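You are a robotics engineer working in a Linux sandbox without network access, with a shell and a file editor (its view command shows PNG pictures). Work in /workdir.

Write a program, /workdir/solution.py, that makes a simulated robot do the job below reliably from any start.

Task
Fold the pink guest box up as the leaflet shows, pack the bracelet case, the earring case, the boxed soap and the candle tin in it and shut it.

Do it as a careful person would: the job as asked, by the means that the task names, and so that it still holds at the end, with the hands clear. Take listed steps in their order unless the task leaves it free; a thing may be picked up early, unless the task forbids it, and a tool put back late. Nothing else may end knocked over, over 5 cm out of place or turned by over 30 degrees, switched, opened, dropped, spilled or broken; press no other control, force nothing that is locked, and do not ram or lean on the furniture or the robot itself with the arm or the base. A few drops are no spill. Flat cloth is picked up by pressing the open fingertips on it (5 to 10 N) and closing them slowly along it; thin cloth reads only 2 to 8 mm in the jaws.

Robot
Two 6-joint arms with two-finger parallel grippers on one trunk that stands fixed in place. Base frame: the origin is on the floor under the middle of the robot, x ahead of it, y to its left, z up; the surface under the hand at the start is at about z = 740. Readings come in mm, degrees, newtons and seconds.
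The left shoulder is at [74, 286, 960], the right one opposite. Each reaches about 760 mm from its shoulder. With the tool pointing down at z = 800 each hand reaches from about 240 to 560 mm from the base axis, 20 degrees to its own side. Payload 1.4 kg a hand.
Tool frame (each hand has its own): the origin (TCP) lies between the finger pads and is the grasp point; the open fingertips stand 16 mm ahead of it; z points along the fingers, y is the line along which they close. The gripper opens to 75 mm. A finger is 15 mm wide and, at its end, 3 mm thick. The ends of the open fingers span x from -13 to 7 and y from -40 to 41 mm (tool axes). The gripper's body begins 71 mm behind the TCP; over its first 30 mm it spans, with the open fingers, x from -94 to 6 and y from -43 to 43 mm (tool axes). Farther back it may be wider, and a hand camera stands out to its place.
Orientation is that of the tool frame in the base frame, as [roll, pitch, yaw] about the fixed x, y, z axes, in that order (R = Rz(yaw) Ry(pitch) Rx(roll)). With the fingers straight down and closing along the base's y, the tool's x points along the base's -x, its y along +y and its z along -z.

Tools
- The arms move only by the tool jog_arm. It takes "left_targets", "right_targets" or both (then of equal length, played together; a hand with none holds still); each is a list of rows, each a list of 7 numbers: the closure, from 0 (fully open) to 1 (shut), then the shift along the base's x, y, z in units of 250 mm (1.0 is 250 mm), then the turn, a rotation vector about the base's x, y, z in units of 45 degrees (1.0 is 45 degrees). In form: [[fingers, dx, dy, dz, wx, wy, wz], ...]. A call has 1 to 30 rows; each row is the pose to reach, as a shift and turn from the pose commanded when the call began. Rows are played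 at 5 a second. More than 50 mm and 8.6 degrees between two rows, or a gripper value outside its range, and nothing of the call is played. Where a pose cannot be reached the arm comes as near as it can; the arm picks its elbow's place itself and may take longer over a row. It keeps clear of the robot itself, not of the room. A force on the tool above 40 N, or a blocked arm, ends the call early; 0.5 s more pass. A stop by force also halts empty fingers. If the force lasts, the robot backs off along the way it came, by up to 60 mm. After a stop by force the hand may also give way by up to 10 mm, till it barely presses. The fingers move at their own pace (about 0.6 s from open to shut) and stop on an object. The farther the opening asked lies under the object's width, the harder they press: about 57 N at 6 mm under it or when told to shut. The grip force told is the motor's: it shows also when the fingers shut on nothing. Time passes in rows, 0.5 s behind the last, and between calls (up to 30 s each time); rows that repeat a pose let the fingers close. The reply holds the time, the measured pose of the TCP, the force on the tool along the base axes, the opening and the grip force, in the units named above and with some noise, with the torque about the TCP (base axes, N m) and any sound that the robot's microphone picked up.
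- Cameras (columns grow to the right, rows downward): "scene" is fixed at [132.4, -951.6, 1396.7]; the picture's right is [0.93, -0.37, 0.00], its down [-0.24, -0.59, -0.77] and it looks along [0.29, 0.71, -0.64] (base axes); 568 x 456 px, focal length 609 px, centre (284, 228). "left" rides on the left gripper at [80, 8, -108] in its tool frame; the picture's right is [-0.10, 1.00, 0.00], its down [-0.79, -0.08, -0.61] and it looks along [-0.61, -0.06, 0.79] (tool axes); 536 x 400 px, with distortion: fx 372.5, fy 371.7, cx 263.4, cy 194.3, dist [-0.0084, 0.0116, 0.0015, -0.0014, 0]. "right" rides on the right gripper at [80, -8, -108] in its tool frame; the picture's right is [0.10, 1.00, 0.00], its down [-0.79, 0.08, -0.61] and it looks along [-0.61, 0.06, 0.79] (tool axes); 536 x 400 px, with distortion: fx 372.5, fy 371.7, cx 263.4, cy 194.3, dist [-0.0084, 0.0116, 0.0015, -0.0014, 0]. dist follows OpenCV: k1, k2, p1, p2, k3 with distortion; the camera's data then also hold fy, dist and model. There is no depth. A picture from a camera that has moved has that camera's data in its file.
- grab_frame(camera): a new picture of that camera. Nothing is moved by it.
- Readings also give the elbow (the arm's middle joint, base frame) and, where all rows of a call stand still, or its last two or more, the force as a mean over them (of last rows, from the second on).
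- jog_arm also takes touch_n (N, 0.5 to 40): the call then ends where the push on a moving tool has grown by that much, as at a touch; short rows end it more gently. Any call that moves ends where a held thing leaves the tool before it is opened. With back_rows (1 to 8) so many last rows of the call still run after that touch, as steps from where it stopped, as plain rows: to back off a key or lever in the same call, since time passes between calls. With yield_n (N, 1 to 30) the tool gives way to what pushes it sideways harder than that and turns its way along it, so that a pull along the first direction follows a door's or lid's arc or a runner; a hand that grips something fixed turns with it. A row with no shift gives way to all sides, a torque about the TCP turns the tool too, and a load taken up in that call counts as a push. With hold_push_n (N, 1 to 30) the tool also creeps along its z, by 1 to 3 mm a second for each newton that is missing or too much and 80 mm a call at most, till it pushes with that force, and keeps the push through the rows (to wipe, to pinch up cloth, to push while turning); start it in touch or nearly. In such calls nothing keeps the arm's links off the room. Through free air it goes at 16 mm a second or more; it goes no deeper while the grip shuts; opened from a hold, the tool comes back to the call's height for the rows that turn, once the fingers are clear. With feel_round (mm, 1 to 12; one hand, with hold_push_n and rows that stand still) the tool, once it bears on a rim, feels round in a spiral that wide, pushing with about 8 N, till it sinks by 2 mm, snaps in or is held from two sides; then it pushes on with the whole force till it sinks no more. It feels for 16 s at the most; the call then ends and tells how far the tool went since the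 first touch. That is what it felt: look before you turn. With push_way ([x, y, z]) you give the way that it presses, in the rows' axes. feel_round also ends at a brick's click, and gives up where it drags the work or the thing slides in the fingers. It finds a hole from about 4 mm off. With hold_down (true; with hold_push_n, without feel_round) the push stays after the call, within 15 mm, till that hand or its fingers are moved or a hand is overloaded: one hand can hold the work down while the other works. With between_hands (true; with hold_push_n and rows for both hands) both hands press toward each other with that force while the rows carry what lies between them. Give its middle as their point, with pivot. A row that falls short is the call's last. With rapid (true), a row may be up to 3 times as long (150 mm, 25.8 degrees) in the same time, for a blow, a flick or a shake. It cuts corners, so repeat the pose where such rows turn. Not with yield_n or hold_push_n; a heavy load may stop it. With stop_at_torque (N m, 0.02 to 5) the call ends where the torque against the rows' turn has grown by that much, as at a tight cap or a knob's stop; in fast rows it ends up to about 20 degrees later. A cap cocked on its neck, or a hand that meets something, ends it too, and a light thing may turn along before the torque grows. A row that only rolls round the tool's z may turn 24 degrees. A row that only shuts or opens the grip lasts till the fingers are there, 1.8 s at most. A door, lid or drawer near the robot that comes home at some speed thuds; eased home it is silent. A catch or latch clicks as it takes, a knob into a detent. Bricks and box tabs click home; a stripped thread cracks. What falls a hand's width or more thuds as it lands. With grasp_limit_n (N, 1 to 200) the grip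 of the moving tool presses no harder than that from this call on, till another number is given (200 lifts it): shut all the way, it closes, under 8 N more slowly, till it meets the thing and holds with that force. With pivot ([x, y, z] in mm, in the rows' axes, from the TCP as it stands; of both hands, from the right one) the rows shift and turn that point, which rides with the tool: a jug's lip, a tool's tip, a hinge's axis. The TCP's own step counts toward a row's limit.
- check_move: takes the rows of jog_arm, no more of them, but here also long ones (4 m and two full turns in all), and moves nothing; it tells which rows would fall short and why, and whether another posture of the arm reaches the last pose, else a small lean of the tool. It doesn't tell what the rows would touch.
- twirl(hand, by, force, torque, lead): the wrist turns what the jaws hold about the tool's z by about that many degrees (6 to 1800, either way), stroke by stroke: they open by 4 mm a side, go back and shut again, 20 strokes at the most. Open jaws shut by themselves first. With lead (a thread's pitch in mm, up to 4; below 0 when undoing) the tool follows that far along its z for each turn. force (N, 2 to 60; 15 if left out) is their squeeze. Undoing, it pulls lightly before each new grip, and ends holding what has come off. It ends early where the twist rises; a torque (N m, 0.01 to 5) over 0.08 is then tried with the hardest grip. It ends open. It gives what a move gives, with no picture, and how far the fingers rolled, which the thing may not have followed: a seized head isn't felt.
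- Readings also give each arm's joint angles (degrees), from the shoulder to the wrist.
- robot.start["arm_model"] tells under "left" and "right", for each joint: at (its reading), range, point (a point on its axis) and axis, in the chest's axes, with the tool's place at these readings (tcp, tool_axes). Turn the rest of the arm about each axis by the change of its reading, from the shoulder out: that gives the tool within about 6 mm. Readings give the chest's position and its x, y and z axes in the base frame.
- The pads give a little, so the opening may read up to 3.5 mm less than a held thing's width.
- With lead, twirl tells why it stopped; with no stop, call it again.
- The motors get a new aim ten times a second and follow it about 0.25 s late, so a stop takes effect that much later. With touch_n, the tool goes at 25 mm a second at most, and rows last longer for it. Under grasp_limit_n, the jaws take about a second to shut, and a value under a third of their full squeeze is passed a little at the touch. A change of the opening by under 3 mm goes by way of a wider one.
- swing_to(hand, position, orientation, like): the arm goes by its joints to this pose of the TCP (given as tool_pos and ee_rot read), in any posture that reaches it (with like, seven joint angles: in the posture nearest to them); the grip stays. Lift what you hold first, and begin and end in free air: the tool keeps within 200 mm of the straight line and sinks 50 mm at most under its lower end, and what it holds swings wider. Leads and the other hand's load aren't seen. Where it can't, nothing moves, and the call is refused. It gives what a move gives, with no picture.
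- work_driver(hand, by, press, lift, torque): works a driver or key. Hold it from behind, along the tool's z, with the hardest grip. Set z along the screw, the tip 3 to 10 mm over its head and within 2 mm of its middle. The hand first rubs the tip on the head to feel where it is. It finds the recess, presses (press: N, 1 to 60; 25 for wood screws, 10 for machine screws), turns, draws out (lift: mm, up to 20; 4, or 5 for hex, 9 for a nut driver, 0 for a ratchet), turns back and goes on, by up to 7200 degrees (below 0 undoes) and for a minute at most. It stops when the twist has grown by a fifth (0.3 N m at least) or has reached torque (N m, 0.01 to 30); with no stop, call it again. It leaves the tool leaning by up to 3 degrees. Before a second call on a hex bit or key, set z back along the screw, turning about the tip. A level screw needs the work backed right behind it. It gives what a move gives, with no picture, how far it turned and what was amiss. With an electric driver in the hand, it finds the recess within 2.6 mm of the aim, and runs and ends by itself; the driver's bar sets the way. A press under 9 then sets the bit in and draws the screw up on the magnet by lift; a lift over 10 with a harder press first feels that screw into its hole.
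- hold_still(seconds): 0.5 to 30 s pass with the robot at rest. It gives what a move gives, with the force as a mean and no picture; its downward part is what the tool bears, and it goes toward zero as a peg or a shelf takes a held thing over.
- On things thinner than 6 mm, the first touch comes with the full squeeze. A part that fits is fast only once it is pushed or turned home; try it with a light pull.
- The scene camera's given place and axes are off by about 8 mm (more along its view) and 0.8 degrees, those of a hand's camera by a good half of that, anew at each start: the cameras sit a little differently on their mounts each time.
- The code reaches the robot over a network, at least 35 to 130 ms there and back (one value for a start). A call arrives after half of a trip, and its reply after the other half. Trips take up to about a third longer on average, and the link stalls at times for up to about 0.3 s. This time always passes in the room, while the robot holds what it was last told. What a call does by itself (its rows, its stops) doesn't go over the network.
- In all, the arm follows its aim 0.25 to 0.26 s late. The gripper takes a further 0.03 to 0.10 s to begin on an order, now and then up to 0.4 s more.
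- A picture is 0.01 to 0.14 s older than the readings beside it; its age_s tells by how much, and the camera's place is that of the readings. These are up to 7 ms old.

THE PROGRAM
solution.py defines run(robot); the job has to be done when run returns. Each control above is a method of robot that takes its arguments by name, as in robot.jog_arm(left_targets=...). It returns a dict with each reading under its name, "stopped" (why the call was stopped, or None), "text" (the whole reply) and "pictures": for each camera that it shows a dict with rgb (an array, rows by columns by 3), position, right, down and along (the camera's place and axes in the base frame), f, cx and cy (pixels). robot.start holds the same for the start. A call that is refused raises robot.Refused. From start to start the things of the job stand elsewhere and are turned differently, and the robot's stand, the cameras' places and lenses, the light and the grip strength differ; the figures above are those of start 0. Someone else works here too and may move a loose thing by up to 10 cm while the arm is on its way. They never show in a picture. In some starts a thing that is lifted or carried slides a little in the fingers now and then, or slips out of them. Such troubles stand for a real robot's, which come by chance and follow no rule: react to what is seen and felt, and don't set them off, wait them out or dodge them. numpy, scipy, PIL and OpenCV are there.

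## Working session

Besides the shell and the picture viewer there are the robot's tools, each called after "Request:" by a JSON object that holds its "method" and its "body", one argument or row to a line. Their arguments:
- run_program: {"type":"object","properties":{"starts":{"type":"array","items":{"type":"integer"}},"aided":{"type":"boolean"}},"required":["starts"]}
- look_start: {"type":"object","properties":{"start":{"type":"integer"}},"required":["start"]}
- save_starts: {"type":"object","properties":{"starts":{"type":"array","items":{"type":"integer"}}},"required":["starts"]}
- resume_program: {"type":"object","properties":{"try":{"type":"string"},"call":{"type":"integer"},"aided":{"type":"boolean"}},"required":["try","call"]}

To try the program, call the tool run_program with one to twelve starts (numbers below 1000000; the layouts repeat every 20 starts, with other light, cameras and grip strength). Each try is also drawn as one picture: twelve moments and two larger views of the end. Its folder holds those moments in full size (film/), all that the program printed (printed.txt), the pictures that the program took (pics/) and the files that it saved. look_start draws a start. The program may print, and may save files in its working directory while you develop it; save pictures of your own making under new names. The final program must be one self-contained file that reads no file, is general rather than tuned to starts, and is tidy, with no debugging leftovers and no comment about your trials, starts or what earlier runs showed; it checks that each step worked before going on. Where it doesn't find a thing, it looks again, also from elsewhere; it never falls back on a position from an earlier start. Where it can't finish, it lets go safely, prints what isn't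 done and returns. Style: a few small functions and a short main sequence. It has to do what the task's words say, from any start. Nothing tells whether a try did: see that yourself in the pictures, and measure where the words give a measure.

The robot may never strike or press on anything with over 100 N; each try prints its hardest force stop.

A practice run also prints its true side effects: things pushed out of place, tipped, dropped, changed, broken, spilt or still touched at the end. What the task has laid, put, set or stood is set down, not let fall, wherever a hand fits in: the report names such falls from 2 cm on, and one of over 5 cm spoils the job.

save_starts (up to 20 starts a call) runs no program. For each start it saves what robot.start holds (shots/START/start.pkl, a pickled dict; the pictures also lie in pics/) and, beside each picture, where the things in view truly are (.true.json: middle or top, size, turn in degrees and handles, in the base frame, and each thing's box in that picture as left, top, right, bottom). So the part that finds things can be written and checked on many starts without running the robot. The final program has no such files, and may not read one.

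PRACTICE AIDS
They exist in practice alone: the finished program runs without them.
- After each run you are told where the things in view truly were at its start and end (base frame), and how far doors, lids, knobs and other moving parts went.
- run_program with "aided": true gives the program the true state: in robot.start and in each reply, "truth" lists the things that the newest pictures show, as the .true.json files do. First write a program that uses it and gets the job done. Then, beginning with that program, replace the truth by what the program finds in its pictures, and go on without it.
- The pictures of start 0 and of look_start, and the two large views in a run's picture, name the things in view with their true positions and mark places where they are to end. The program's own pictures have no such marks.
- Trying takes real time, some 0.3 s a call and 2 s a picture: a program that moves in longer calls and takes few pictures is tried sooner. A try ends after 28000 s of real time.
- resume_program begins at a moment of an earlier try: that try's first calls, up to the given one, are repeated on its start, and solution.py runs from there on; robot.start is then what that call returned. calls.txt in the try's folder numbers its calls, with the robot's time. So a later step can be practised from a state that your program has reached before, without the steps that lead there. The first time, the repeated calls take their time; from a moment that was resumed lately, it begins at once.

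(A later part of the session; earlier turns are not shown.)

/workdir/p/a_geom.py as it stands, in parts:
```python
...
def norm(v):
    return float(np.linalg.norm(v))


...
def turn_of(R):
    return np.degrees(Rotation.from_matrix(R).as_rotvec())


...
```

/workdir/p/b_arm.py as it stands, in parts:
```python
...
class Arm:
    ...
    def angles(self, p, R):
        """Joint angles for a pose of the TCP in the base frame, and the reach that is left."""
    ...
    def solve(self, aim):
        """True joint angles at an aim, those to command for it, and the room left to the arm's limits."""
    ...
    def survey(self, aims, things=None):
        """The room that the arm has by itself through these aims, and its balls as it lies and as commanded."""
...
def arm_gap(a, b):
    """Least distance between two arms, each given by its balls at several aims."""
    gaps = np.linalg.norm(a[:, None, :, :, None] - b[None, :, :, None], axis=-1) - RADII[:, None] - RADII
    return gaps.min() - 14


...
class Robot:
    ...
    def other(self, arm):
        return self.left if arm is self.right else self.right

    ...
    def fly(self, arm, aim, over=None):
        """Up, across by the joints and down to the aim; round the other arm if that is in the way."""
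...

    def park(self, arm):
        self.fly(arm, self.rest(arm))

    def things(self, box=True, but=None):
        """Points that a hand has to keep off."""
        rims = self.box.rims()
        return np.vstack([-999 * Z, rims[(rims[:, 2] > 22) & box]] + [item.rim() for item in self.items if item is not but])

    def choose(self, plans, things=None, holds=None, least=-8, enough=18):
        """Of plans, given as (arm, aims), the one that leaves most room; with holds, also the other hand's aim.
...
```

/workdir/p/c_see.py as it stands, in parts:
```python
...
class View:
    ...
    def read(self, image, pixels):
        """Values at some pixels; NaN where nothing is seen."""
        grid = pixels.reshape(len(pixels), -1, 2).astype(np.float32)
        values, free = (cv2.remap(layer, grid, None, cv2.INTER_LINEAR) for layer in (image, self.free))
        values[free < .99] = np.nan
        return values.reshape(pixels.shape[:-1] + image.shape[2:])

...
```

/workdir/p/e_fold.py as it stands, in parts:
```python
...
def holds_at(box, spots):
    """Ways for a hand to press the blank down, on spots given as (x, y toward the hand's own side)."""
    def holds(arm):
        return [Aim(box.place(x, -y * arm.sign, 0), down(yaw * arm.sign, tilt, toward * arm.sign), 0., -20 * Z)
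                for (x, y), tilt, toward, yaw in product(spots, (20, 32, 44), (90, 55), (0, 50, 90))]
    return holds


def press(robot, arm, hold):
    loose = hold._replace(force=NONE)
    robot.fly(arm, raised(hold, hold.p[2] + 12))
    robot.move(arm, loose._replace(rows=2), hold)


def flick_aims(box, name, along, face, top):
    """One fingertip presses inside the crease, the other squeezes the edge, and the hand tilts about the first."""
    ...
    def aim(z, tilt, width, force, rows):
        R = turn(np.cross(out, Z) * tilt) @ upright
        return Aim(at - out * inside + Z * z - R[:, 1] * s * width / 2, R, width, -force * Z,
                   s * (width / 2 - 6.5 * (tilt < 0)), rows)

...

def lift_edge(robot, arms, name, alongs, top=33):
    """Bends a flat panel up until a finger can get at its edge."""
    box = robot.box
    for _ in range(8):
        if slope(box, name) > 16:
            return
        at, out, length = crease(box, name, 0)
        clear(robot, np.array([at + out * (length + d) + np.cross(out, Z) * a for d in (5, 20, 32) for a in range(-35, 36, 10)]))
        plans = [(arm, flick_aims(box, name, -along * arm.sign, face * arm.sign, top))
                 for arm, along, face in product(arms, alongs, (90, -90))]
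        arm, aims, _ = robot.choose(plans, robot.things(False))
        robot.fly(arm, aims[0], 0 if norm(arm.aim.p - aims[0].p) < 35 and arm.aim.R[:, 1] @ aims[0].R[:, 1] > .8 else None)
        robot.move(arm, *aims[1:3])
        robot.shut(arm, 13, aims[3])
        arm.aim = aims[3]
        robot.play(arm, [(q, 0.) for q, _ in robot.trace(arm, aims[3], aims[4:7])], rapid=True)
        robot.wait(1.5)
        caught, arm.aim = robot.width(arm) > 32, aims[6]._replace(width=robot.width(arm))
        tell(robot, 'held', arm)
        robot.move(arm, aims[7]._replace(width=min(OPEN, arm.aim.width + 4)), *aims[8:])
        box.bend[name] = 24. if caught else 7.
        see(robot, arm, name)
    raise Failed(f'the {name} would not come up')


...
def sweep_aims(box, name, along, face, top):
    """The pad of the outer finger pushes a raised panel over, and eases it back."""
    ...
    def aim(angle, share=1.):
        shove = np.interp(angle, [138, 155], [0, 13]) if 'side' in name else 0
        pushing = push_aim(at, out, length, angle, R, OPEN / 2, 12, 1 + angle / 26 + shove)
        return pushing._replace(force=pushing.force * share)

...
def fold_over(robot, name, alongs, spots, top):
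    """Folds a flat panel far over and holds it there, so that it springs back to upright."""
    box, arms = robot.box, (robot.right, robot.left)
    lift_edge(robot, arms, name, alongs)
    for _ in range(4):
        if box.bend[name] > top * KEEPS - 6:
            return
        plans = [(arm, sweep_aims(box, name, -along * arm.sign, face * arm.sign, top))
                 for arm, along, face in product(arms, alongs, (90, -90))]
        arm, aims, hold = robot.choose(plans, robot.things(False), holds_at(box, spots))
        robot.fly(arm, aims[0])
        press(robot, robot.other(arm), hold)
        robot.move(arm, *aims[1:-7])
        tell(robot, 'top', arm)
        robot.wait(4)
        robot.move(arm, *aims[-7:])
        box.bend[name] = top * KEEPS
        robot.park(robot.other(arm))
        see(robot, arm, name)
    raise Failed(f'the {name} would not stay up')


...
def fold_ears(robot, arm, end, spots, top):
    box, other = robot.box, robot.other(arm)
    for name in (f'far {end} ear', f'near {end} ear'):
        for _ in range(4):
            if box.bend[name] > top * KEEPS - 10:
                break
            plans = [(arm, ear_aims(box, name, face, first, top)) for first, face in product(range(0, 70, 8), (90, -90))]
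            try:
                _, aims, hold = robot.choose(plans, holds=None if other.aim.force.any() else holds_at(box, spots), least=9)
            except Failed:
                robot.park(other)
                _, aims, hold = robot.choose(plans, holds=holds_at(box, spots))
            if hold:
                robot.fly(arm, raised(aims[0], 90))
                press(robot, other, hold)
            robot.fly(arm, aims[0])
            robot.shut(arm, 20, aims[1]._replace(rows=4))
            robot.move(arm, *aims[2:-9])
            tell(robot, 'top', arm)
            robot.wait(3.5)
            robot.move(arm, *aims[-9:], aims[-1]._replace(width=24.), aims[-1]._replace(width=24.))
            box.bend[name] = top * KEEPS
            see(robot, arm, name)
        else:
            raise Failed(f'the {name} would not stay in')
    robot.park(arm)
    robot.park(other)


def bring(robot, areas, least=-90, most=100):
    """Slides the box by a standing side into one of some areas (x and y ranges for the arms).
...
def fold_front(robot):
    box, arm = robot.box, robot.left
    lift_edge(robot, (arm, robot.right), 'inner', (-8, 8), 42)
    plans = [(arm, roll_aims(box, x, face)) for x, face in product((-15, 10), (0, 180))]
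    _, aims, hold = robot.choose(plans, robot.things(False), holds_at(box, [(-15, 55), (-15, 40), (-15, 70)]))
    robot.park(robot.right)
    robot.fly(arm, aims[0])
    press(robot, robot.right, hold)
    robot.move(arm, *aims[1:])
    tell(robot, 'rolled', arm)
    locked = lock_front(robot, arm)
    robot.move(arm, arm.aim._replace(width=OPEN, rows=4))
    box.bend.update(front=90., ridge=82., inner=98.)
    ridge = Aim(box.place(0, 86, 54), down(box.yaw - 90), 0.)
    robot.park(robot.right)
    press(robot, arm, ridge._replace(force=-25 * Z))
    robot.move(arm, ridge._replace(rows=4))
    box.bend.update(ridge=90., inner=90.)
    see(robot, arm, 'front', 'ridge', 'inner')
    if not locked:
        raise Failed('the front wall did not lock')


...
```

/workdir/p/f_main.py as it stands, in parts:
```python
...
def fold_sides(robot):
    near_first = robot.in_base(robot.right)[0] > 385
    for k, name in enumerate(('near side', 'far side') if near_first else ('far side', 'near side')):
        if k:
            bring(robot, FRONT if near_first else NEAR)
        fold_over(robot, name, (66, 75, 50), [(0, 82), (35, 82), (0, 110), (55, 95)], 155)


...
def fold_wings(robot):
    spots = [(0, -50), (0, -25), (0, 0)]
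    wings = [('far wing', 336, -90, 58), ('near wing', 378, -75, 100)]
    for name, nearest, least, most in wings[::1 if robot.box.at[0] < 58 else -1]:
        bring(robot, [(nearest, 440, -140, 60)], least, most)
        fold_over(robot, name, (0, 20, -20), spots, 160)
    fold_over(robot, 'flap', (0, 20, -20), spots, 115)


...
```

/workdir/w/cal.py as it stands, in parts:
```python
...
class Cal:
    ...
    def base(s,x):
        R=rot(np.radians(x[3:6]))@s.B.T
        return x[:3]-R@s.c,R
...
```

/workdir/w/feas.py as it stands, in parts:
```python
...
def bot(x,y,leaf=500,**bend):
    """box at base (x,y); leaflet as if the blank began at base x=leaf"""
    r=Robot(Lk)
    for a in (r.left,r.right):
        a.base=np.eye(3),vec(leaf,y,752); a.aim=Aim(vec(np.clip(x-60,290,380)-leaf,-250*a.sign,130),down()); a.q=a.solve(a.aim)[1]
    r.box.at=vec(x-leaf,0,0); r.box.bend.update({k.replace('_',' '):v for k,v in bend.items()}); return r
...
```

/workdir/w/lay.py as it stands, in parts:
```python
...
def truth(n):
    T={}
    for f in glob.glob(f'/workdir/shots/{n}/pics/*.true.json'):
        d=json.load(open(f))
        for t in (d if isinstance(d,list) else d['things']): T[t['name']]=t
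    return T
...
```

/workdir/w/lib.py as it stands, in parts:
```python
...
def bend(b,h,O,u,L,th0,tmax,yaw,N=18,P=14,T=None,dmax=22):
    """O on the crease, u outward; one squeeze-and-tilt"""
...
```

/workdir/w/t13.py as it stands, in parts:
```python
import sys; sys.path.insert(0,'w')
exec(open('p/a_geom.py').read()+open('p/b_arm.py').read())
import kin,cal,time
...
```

```bash
cd /workdir; cat w/feas.py; cat > /tmp/f1.py <<'E'
import sys,os; os.chdir('/tmp/dry'); sys.path.insert(0,'/workdir/w')
from dev import *
arms={n:Arm(n) for n in('left','right')}
box=Box(); box.bend.update({'near side':90,'far side':90})
for top in (42,33):
  for n,arm in arms.items():
    print(n,top)
    for y in (-180,-150,-130,-110,-90,-70,-50,-30):
        row=[]
        for x in (290,320,340,360,380,400,420,440):
            arm.base=np.eye(3),vec(x,y,752)
            best=max((min(arm.solve(a)[2] for a in flick_aims(box,'inner',al,face,top)),al,face) for al in(-8,8) for face in(90,-90))
            row.append(f'{best[0]:5.0f}')
        print(y,*row)
arm=arms['left']; arm.base=np.eye(3),vec(380,-88,752)
for face in (90,-90):
  for a in flick_aims(box,'inner',8,face,42): print(arm.solve(a)[1:],arm.angles(a.p+arm.base[1]-a.R@TIP,a.R)[1])
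E
python3 /tmp/f1.py
```

```text
import sys,os; os.makedirs('/tmp/runs',exist_ok=True); os.chdir('/tmp/runs'); sys.path.insert(0,'/workdir/w')
from dev import *
import dev
class Lk:
    start=pickle.load(open('/workdir/shots/17/start.pkl','rb'))
def bot(x,y,leaf=500,**bend):
    """box at base (x,y); leaflet as if the blank began at base x=leaf"""
    r=Robot(Lk)
    for a in (r.left,r.right):
        a.base=np.eye(3),vec(leaf,y,752); a.aim=Aim(vec(np.clip(x-60,290,380)-leaf,-250*a.sign,130),down()); a.q=a.solve(a.aim)[1]
    r.box.at=vec(x-leaf,0,0); r.box.bend.update({k.replace('_',' '):v for k,v in bend.items()}); return r
last=[0]
def nt(*a): last[0]=a[-1]
dev.note=nt
def room(r,plans,things=None,holds=None,**k):
    try: r.choose(plans,things,holds,**k)
    except Failed: pass
    return max(last[0],-99)
UP={k:90 for k in PANELS if 'side' in k or k[-3:]=='ear' or k in('front','ridge','inner')}
SIDES={'far side':90,'near side':90}
def table(title,fs,xs=range(280,501,20),ys=(45,0,-50,-100,-150,-195),**bend):
    print(title,list(xs))
    for y in ys: print(f'{y:5d}',' | '.join(' '.join(f'{f(bot(x,y,**bend)):3.0f}' for x in xs) for f in fs),flush=True)
def flick(name,al,arm,top=33): return lambda r:room(r,[(getattr(r,arm),flick_aims(r.box,name,-a*getattr(r,arm).sign,f,top)) for a,f in product(al,(90,-90))],r.things(PANELS))
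def sweep(name,al,arm,sp,top): return lambda r:room(r,[(getattr(r,arm),sweep_aims(r.box,name,-a*getattr(r,arm).sign,f,top)) for a,f in product(al,(90,-90))],r.things(PANELS),holds_at(r.box,sp))
def ear(name,arm,sp,top): return lambda r:room(r,[(getattr(r,arm),ear_aims(r.box,name,f,fi,top)) for fi,f in product(range(0,70,8),(90,-90))],None,holds_at(r.box,sp))
if __name__=='__main__':
  if sys.argv[1]=='0':
    for name in ('far side','near side'):
        table(name+' flick R|L',[flick(name,(66,75,50),a) for a in('right','left')])
        table(name+' sweep R|L',[sweep(name,(66,75,50),a,[(0,82),(30,82),(0,110)],155) for a in('right','left')],**{name:20})
  if sys.argv[1]=='1':
    xs=range(340,461,20)
    table('back ears far|near',[ear(n+' back ear','right',[(0,82),(0,110)],158) for n in('far','near')],xs,**SIDES)
    table('front ears far|near',[ear(n+' front ear','left',[(-15,55),(-15,120)],140) for n in('far','near')],xs,**SIDES)
    table('inner flick|roll',[flick('inner',(-8,8),'left',42),lambda r:room(r,[(r.left,roll_aims(r.box,x,f)) for x,f in product((-15,10),(0,180))],r.things(PANELS),holds_at(r.box,[(-15,55),(-15,40),(-15,70)]))],xs,**SIDES,inner=10)
    sp=[(0,-50),(0,-25),(0,0)]
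    for name in ('far wing','near wing','flap'):
        table(name+' flick|sweep',[flick(name,(0,20,-20),'right'),sweep(name,(0,20,-20),'right',sp,160 if 'w' in name else 115)],xs,**UP,**{name:12})
    table('raise',[lambda r:room(r,[(r.right,raise_aims(r.box,f,l)) for l,f in product((15,8),(1,-1))],None,holds_at(r.box,[(0,20),(0,50)]))],xs,**UP,flap=70,far_wing=90,near_wing=90)
left 42
-180   -19   -52   -52   -68   -97  -127  -159  -192
-150   -16   -29   -37   -44   -51   -57   -84  -118
-130     7   -35   -43   -50   -57   -63   -69   -74
-110    27    10   -10   -37   -64   -70   -76   -81
-90    43    30    18     0   -31   -71   -83   -88
-70    56    45    36    24     6   -28   -71   -96
-50    68    59    51    41    28    10   -30   -75
-30    79    70    63    55    45    31    10   -36
right 42
-180   125   120   113   105    96    85    72    39
-150   118   108   101    92    81    69    31   -25
-130   110    99    91    81    69    36    -8   -53
-110   100    89    79    68    36    -6   -47   -52
-90    90    77    66    32    -8   -35   -41   -46
-70    77    58    23   -17   -23   -29   -35   -41
-50    58     9    -5   -12   -18   -24   -30   -46
-30    16     6    -1    -7   -14   -27   -60   -94
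left 33
-180    -5   -20   -28   -35   -41   -48   -67  -102
-150    33    16    -9   -44   -51   -57   -62   -68
-130    49    36    24     2   -37   -63   -69   -74
-110    63    52    42    30     8   -34   -76   -81
-90    75    65    57    47    34     9   -35   -79
-70    85    77    69    61    51    37     5   -40
-50    96    87    81    73    64    53    38    -2
-30   105    97    91    84    76    66    54    34
right 33
-180   129   120   113   105    96    85    72    39
-150   118   108   101    92    81    69    31   -25
-130   110    99    91    81    69    36    -8   -53
-110   100    89    79    68    36    -6   -47   -52
-90    90    77    66    32    -8   -35   -41   -46
-70    77    58    23   -17   -24   -30   -35   -41
-50    58     9    -6   -12   -19   -25   -30   -46
-30    16     5    -2    -8   -14   -27   -60   -94
(array([  36.1,   31.3,  112.7,   34.2,   88. , -143.8]), np.float64(-77.53936293527565)) 176.70200998373275
(array([  36.1,   33.5,  113.4,   31.3,   88. , -143.8]), np.float64(-77.53936293527565)) 179.10250814017064
(array([  36.1,   38.7,  116.6,   36.7,   88.5, -143.7]), np.float64(-77.02116461337542)) 179.10250814017064
(array([  36.7,   39. ,  115.9,   36.8,   88.1, -143.2]), np.float64(-75.45337127445407)) 176.7538306844624
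(array([  42.1,   45.3,  103.1,   48.9,   95.5, -138.1]), np.float64(-60.315405731420526)) 135.97565946190008
(array([  47.1,   56. ,   85.4,   62.9,  101.9, -131.5]), np.float64(-40.43812780796776)) 87.38690542891533
(array([  51.1,   71.4,   61.5,   80.6,  107.8, -123.6]), np.float64(-16.66436956159629)) 36.728730329136795
(array([  48. ,   58.5,   81.4,   65.9,  103.1, -130.1]), np.float64(-36.17907708364734)) 77.7143272163234
(array([  42.9,   46.7,  100.4,   52.1,   97.6, -137.2]), np.float64(-57.52316622809809)) 128.01413512719728
(array([  39.1,   36.2,  107.1,   39.5,   93.9, -140.7]), np.float64(-68.2380308010371)) 158.12932409617594
(array([29.1, 44.5, 88.9, 44.9, 87.8, 29.2]), np.float64(129.17296479109365)) 103.13681444853626
(array([29.1, 46.2, 89.6, 42.5, 87.8, 29.2]), np.float64(136.54766491454453)) 105.10336871949067
(array([29.1, 51.4, 92.2, 40.9, 92.8, 29. ]), np.float64(141.3877121202844)) 105.10336871949067
(array([29.6, 51.7, 91.5, 41.1, 92.5, 29.4]), np.float64(140.77056436307538)) 103.1595240144315
(array([ 34.6,  58.3,  77.8,  53.4, 101.3,  35.9]), np.float64(103.67938778251425)) 68.80009418384532
(array([ 39.4,  70.9,  55.3,  70.1, 109.1,  44.4]), np.float64(53.58234129394157)) 26.37709731959478
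(array([ 43.5,  93.6,  15.1,  96.8, 116. ,  54.6]), np.float64(-58.763944589937864)) -19.587981529979288
(array([ 40.3,  74.4,  49.1,  74.4, 110.5,  46.2]), np.float64(40.89639916207207)) 17.739251705646723
(array([ 35.3,  59.9,  74.7,  56.7, 103.7,  37.3]), np.float64(93.97736226764954)) 61.951062507838856
(array([31.9, 49.1, 83.1, 50.1, 94.3, 32. ]), np.float64(113.71410258824068)) 87.60920386539766
```

```bash
cd /workdir; python3 - <<'E'
s=open('p/e_fold.py').read()
s=s.replace("def lift_edge(robot, arms, name, alongs, top=33):","def lift_edge(robot, arms, name, alongs, tops=(33,)):")
s=s.replace("for arm, along, face in product(arms, alongs, (90, -90))]\n        arm, aims, _ = robot.choose(plans, robot.things(False))","for top, arm, along, face in product(tops, arms, alongs, (90, -90))]\n        arm, aims, _ = robot.choose(plans, robot.things(False))")
s=s.replace("'inner', (-8, 8), 42)","'inner', (-8, 8), (42, 37, 33))")
s=s.replace("""holds_at(box, spots))
        robot.fly(arm, aims[0])
        press(robot, robot.other(arm), hold)""","""holds_at(box, spots))
        robot.park(robot.other(arm))
        robot.fly(arm, aims[0])
        press(robot, robot.other(arm), hold)""")
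s=s.replace("""    box, other = robot.box, robot.other(arm)
    for name in (f'far""","""    box, other = robot.box, robot.other(arm)
    robot.park(other)
    for name in (f'far""")
open('p/e_fold.py','w').write(s)
s=open('p/b_arm.py').read()
s=s.replace("""    def park(self, arm):
        self.fly(arm, self.rest(arm))
""","""    def park(self, arm):
        rest = self.rest(arm)
        if norm(rest.p - arm.aim.p) > 30 or norm(turn_of(rest.R @ arm.aim.R.T)) > 10:
            self.fly(arm, rest)
""")
open('p/b_arm.py','w').write(s)
s=open('p/f_main.py').read()
s=s.replace("bring(robot, [(nearest, 440, -140, 60)], least, most)","bring(robot, [(nearest, 420, -40, 60)], least, most)")
s=s.replace("'inner', (-8, 8), 42)","'inner', (-8, 8), (42, 37, 33))")
open('p/f_main.py','w').write(s)
E
cat > /tmp/f2.py <<'E'
import sys,os; sys.path.insert(0,'/workdir/w')
from feas import *
r=bot(290,-166,290,far_side=24); box=r.box
R,L=r.right,r.left
for along in (66,75,50,30,0,-40,-66):
  for face in (90,-90):
    aims=sweep_aims(box,'far side',-along,face,155); room,balls=R.survey(aims[::6]+aims[-1:],r.things(False))
    if balls is None: continue
    out=[]
    for sp in [(0,82),(35,82),(0,110),(55,95),(60,130),(30,130),(65,175),(30,175)]:
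        best=(-99,)
        for a in holds_at(box,[sp])(L):
            o,b=L.survey([a],r.things())
            if b is not None: g=arm_gap(balls,b); best=max(best,(round(min(o,g)),round(o),round(g)))
        out.append(best)
    print(along,face,round(room),out)
E
python3 /tmp/f2.py
```

```text
66 90 -5 [(21, 30, 21), (33, 33, 64), (44, 50, 44), (49, 49, 76), (63, 63, 74), (54, 54, 69), (74, 74, 74), (67, 74, 67)]
66 -90 -16 [(23, 50, 23), (33, 33, 64), (49, 50, 49), (52, 59, 52), (63, 63, 84), (54, 54, 68), (74, 74, 82), (74, 74, 76)]
75 90 -7 [(30, 30, 30), (34, 40, 34), (50, 50, 54), (49, 49, 86), (63, 63, 85), (54, 54, 78), (74, 74, 84), (74, 74, 78)]
75 -90 -16 [(31, 50, 31), (40, 40, 40), (50, 50, 58), (59, 59, 60), (63, 63, 93), (55, 67, 55), (74, 74, 91), (74, 74, 85)]
50 90 -3 [(20, 20, 32), (33, 33, 46), (30, 30, 31), (49, 49, 58), (56, 63, 56), (53, 54, 53), (67, 67, 69), (65, 67, 65)]
50 -90 -16 [(20, 20, 29), (33, 33, 50), (35, 50, 35), (49, 49, 59), (63, 63, 69), (54, 54, 54), (66, 74, 66), (67, 67, 72)]
30 90 0 [(13, 18, 13), (29, 29, 46), (20, 20, 40), (35, 49, 35), (49, 49, 72), (34, 36, 34), (63, 63, 82), (54, 54, 77)]
30 -90 -15 [(18, 18, 19), (32, 33, 32), (20, 20, 36), (42, 49, 42), (51, 63, 51), (38, 54, 38), (63, 63, 93), (55, 67, 55)]
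0 90 4 [(-5, -5, 20), (20, 29, 20), (10, 20, 10), (30, 32, 30), (39, 49, 39), (30, 30, 40), (49, 49, 88), (48, 54, 48)]
0 -90 -13 [(1, 20, 1), (29, 29, 32), (18, 18, 18), (32, 32, 39), (45, 49, 45), (32, 32, 35), (63, 63, 64), (50, 54, 50)]
-40 90 9 [(-15, -7, -15), (-15, 29, -15), (-4, -4, 9), (-6, 32, -6), (26, 32, 26), (26, 26, 28), (43, 49, 43), (32, 32, 44)]
-40 -90 -12 [(-8, -5, -8), (-5, 29, -5), (-4, -4, 17), (15, 32, 15), (32, 32, 35), (26, 26, 37), (49, 49, 49), (32, 32, 52)]
-66 90 11 [(-27, -7, -27), (-31, 29, -31), (-13, -4, -13), (-29, 32, -29), (2, 32, 2), (2, 26, 2), (32, 32, 44), (29, 29, 45)]
```

```bash
cd /workdir; sed -i 's/fold_over(robot, name, (66, 75, 50), \[(0, 82), (35, 82), (0, 110), (55, 95)\], 155)/fold_over(robot, name, (66, 75, 50, 20, -10), [(0, 82), (35, 82), (0, 110), (55, 95)], 155)/' p/f_main.py; python3 - <<'E'
import sys; sys.path.insert(0,'w')
import lay,numpy as np
for n in (10,0,5):
    t=lay.truth(n); c=np.array(t['pink guest box']['centre'])
    for k in ('bracelet case','earring case','boxed soap','candle tin'): print(n,k,(np.array(t[k]['centre'])-c).round(),t[k]['yaw'],t[k]['tilt'],np.round(t[k]['centre']))
E
(OMP_NUM_THREADS=1 python3 w/dry.py 0 1 3 4 5  > /tmp/d1.txt 2>&1 &) ; OMP_NUM_THREADS=1 python3 w/dry.py 7 8 10 11 13 > /tmp/d2.txt 2>&1; sleep 20; cat /tmp/d1.txt /tmp/d2.txt | grep -v "raise_lid', 'park\|shut_lid', 'fly" | cut -c1-150 | head -230
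```

```text
10 bracelet case [192. 335.   6.] -82.0 14 [631. 344. 756.]
10 earring case [-87. 248.  12.] -106.0 0 [352. 257. 762.]
10 boxed soap [ 48. 247.  10.] -25.0 0 [487. 256. 760.]
10 candle tin [  48. -405.   12.] -177.0 0 [ 487. -396.  762.]
0 bracelet case [-95. 383.  10.] -40.0 0 [338. 202. 760.]
0 earring case [-49. 254.  12.] 19.0 0 [384.  73. 762.]
0 boxed soap [ 37. 381.  10.] 52.0 0 [470. 200. 760.]
0 candle tin [   0. -427.   12.] 136.0 0 [ 433. -608.  762.]
5 bracelet case [  1. 412.  10.] 148.0 0 [436. 218. 760.]
5 earring case [-122.  335.   12.] -89.0 0 [313. 141. 762.]
5 boxed soap [146. 362.  10.] -108.0 0 [581. 168. 760.]
5 candle tin [ -29. -478.    9.] 70.0 14 [ 406. -672.  759.]
START 0 [ 433. -181.]
  bring [ 433. -181.] [-83.91  51.54   0.  ] 
  in the way earring case 
  pick earring case left [-53.43 253.11  10.  ] 20 0 70.0
TIGHT ['fold_all_ears', 'fold_ears', 'fly'] left [ -1. 164. 233.  99.]
  bring [ 350. -128.] [66.42 91.17  0.  ] 
  pick bracelet case left [-101.67  381.28    8.  ] -39 12 64.0
  pick earring case left [119.95 319.7   10.42] -90 12 70.0
TIGHT ['pack', 'shift_item', 'pick_up', 'fly'] left [ -4.  96. 126.  27.]
  pick boxed soap left [ 30.34 381.59   8.  ] -37 12 75.0
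  pick candle tin right [   7.45 -426.93   10.  ] -133 0 75.0
  ok 706 26
START 1 [ 348. -128.]
  bring [ 348. -128.] [32. 40.  0.] 
  bring [380. -88.] [-32.  50.   0.] 
  bring [348. -38.] [32.  0.  0.] 
  pick bracelet case left [ 14. 466.  -1.] -22 0 64.0
  room left -1.1 ['pack', 'shift_item']
  pick earring case left [-154.  255.   10.] -8 15 70.0
  pick earring case left [ 19.63 299.01  10.37] 0 12 70.0
  pick boxed soap left [-95. 351.   8.] -42 0 75.0
  pick candle tin right [ -59. -411.   10.] -140 0 75.0
  ok 717 27
START 3 [ 298. -178.]
  room right 2.04 ['fold_sides', 'fold_over']
TIGHT ['fold_sides', 'fold_over', 'park', 'fly'] left [ 28. -20.  -5. -13.]
  bring [ 298. -178.] [82. 90.  0.] 
  in the way earring case 
  pick earring case left [-40. 255.  10.] -49 0 70.0
  in the way boxed soap 
  pick boxed soap left [183. 238.   4.] 24 0 66.0
  bring [380. -88.] [ 0. 50.  0.] 
  bring [380. -38.] [-42.   0.   0.] 
  pick bracelet case left [-20. 405.   8.] 33 0 64.0
  pick earring case left [119.71 378.93  10.34] -90 12 70.0
  pick boxed soap left [120.02 478.95  -0.68] -90 12 75.0
  pick candle tin right [ -42. -441.   10.] -97 0 75.0
  ok 746 32
START 4 [ 282. -139.]
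  room left 2.08 ['fold_sides', 'fold_over']
  bring [ 282. -139.] [98. 51.  0.] 
  in the way boxed soap 
  pick boxed soap left [ 84. 245.   8.] -152 15 66.0
  bring [380. -88.] [ 0. 50.  0.] 
  bring [380. -38.] [-42.   0.   0.] 
  pick bracelet case left [ 33. 435.   6.] -52 0 64.0
  pick earring case left [ -6. 290.  10.] -112 12 70.0
  room left 0.24 ['pack', 'shift_item']
  pick boxed soap left [-100.11  379.64    8.21] 0 15 66.0
  room left 0.22 ['pack', 'shift_item']
  pick boxed soap left [-100.04  379.74    8.22] 0 15 66.0
  room left 0.23 ['pack', 'shift_item']
  pick boxed soap left [-100.05  379.73    8.22] 0 15 66.0
  room left 0.23 ['pack', 'shift_item']
  pick boxed soap left [-100.04  379.75    8.22] 0 15 66.0
  FAILED the boxed soap is not in its place ['<module>', 'job', 'pack']
START 5 [ 435. -194.]
  bring [ 435. -194.] [-83.84  67.47   0.  ] 
  bring [ 350. -128.] [69.56 88.8   0.  ] 
  pick bracelet case left [  8.19 411.92   8.  ] -33 12 64.0
  pick earring case left [-116.13  337.08   10.  ] -90 12 70.0
  pick boxed soap left [152.3 359.4   8. ] -19 12 75.0
TIGHT ['pack', 'shift_item', 'pick_up', 'fly'] left [-4. 91. 61. 27.]
  pick boxed soap left [152.3 359.4   8. ] -19 15 75.0
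  pick boxed soap left [120.03 360.     8.37] 0 12 75.0
  pick candle tin right [ -37.34 -477.42    7.  ] 69 0 75.0
  ok 704 25
START 7 [ 437. -130.]
  bring [ 437. -130.] [-56.26  42.99   0.  ] 
  bring [380. -88.] [38.87 49.33  0.  ] 
  pick bracelet case left [-32.5  372.62   8.  ] 11 12 64.0
  pick earring case left [-82.75 473.52   1.  ] 100 12 70.0
  pick boxed soap left [110.01 343.13   8.  ] 1 12 75.0
  pick candle tin right [ 127.31 -384.28   10.  ] -61 24 75.0
  ok 685 27
START 8 [346. -79.]
  bring [346. -79.] [33.99 -0.59  0.  ] 
  bring [380. -79.] [-33.28  41.59   0.  ] 
  bring [346. -38.] [33.99 -0.59  0.  ] 
  pick bracelet case left [ -9.24 387.22   8.  ] 35 0 64.0
  room left -1.14 ['pack', 'shift_item']
  pick earring case left [-123.76  244.2    10.  ] 24 0 70.0
  room left -1.14 ['pack', 'shift_item']
  pick earring case left [-119.63  240.31   10.22] 0 0 70.0
  room left -1.14 ['pack', 'shift_item']
  pick earring case left [-119.78  240.15   10.22] 0 0 70.0
  room left -1.14 ['pack', 'shift_item']
  pick earring case left [-119.8   240.11   10.22] 0 0 70.0
  FAILED the earring case is not in its place ['<module>', 'job', 'pack']
START 10 [439.   9.]
  bring [439.   9.] [-20.99  -0.73   0.  ] 
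  in the way boxed soap 
  pick boxed soap left [ 39.35 248.52   8.  ] -23 0 66.0
  room None -inf ['pack', 'shift_item']
  room None -inf ['pack', 'set_aside', 'shift_item']
  FAILED the hands have no room ['<module>', 'job', 'pack', 'set_aside', 'shift_item', 'choose']
START 11 [ 290. -166.]
  room right -3.83 ['fold_sides', 'fold_over']
TIGHT ['fold_sides', 'fold_over', 'park', 'fly'] left [ 28. -17.  -5. -13.]
  bring [ 290. -166.] [91.35 76.42  0.  ] 
  in the way earring case 
  pick earring case left [ 28.06 289.55  10.  ] -135 0 70.0
  bring [380. -88.] [ 0.87 49.99  0.  ] 
  bring [380. -38.] [-41.99   0.73   0.  ] 
  pick bracelet case left [-70.62 423.3    7.  ] -5 12 64.0
  room left -0.4 ['pack', 'shift_item']
  pick earring case left [-60.33 319.6   10.23] 0 0 70.0
  room left -0.4 ['pack', 'shift_item']
  pick earring case left [-60.23 339.61  10.22] 0 0 70.0
  room left -0.4 ['pack', 'shift_item']
  pick earring case left [-60.3  339.52  10.22] 0 0 70.0
  room left -0.4 ['pack', 'shift_item']
  pick earring case left [-60.3  339.52  10.22] 0 0 70.0
  FAILED the earring case is not in its place ['<module>', 'job', 'pack']
START 13 [398. -78.]
  bring [398. -78.] [-18.   0.   0.] 
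  in the way bracelet case 
  pick bracelet case left [-23. 290.   8.] 105 0 64.0
  bring [380. -78.] [18. 40.  0.] 
  pick bracelet case left [-80.02 359.15   8.25] 0 0 64.0
  pick earring case left [-147.  234.   10.] -141 24 70.0
  pick boxed soap left [ 90. 337.   8.] -110 12 75.0
  pick candle tin right [ 135. -434.   10.] 67 0 75.0
  ok 695 29
```

```bash
cd /workdir; ls shots/10 shots/10/pics; python3 - <<'E'
import sys; sys.path.insert(0,'w')
import lay,numpy as np,cv2
t=lay.truth(10)
for k,v in t.items():
    if not k.startswith('pink guest box '): print(k,{a:b for a,b in v.items() if a not in('name',)})
im=cv2.imread('shots/10/pics/000_scene.png'); cv2.imwrite('w/a.png',cv2.resize(im[60:300,100:500],None,fx=2.5,fy=2.5,interpolation=cv2.INTER_CUBIC))
for n in range(20):
    t=lay.truth(n); c=np.array(t['pink guest box']['centre'])
    print(n,[ (k[:4],(np.array(t[k]['centre'])-c).round().astype(int).tolist(),int(t[k]['yaw']),t[k]['tilt']) for k in ('bracelet case','earring case','boxed soap','candle tin') if k in t and t[k]['tilt']>2])
E
```

```text
shots/10:
pics
start.pkl

shots/10/pics:
000_left.json
000_left.png
000_left.true.json
000_right.json
000_right.png
000_right.true.json
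000_scene.json
000_scene.png
000_scene.true.json
pink guest box {'centre': [439.0, 9.0, 750.0], 'size': [173.0, 183.0, 3.0], 'yaw': 178.0, 'tilt': 0, 'foot_top_z': [749.0, 752.0], 'box': [-19, 81, 169, 232]}
bracelet case {'centre': [631.0, 344.0, 756.0], 'size': [115.0, 40.0, 22.0], 'yaw': -82.0, 'tilt': 14, 'foot_top_z': [740.0, 771.0], 'box': [325, 250, 373, 285]}
earring case {'centre': [352.0, 257.0, 762.0], 'size': [46.0, 46.0, 26.0], 'yaw': -106.0, 'tilt': 0, 'foot_top_z': [749.0, 775.0], 'box': [262, 30, 326, 97]}
boxed soap {'centre': [487.0, 256.0, 760.0], 'size': [65.0, 42.0, 22.0], 'yaw': -25.0, 'tilt': 0, 'foot_top_z': [749.0, 771.0], 'box': [271, 152, 329, 217]}
candle tin {'centre': [487.0, -396.0, 762.0], 'size': [54.0, 54.0, 26.0], 'yaw': -177.0, 'tilt': 0, 'foot_top_z': [749.0, 775.0]}
packing board {'centre': [439.0, -13.0, 744.0], 'size': [880.0, 310.0, 9.0], 'yaw': -92.0, 'tilt': 0, 'foot_top_z': [740.0, 749.0], 'box': [-20, -13, 498, 272]}
0 []
1 []
2 [('earr', [-55, 397, 9], -119, 12), ('cand', [-33, -520, 8], -76, 11)]
3 [('boxe', [183, 238, 6], -156, 8)]
4 [('brac', [33, 435, 8], 128, 7)]
5 [('cand', [-29, -478, 9], 70, 14)]
6 []
7 []
8 [('boxe', [98, 426, 9], 48, 13)]
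9 [('boxe', [179, 314, 5], 82, 13)]
10 [('brac', [192, 335, 6], -82, 14)]
11 [('brac', [-78, 422, 9], 176, 20), ('boxe', [37, 422, 10], 94, 16)]
12 [('boxe', [79, 433, 7], -115, 10)]
13 []
14 [('boxe', [156, 340, 9], 55, 14)]
15 [('brac', [47, 420, 10], 106, 8), ('boxe', [188, 235, 6], -60, 9)]
16 [('earr', [-166, 200, 10], -76, 16)]
17 []
18 [('boxe', [7, 447, 6], -30, 8)]
19 []
```

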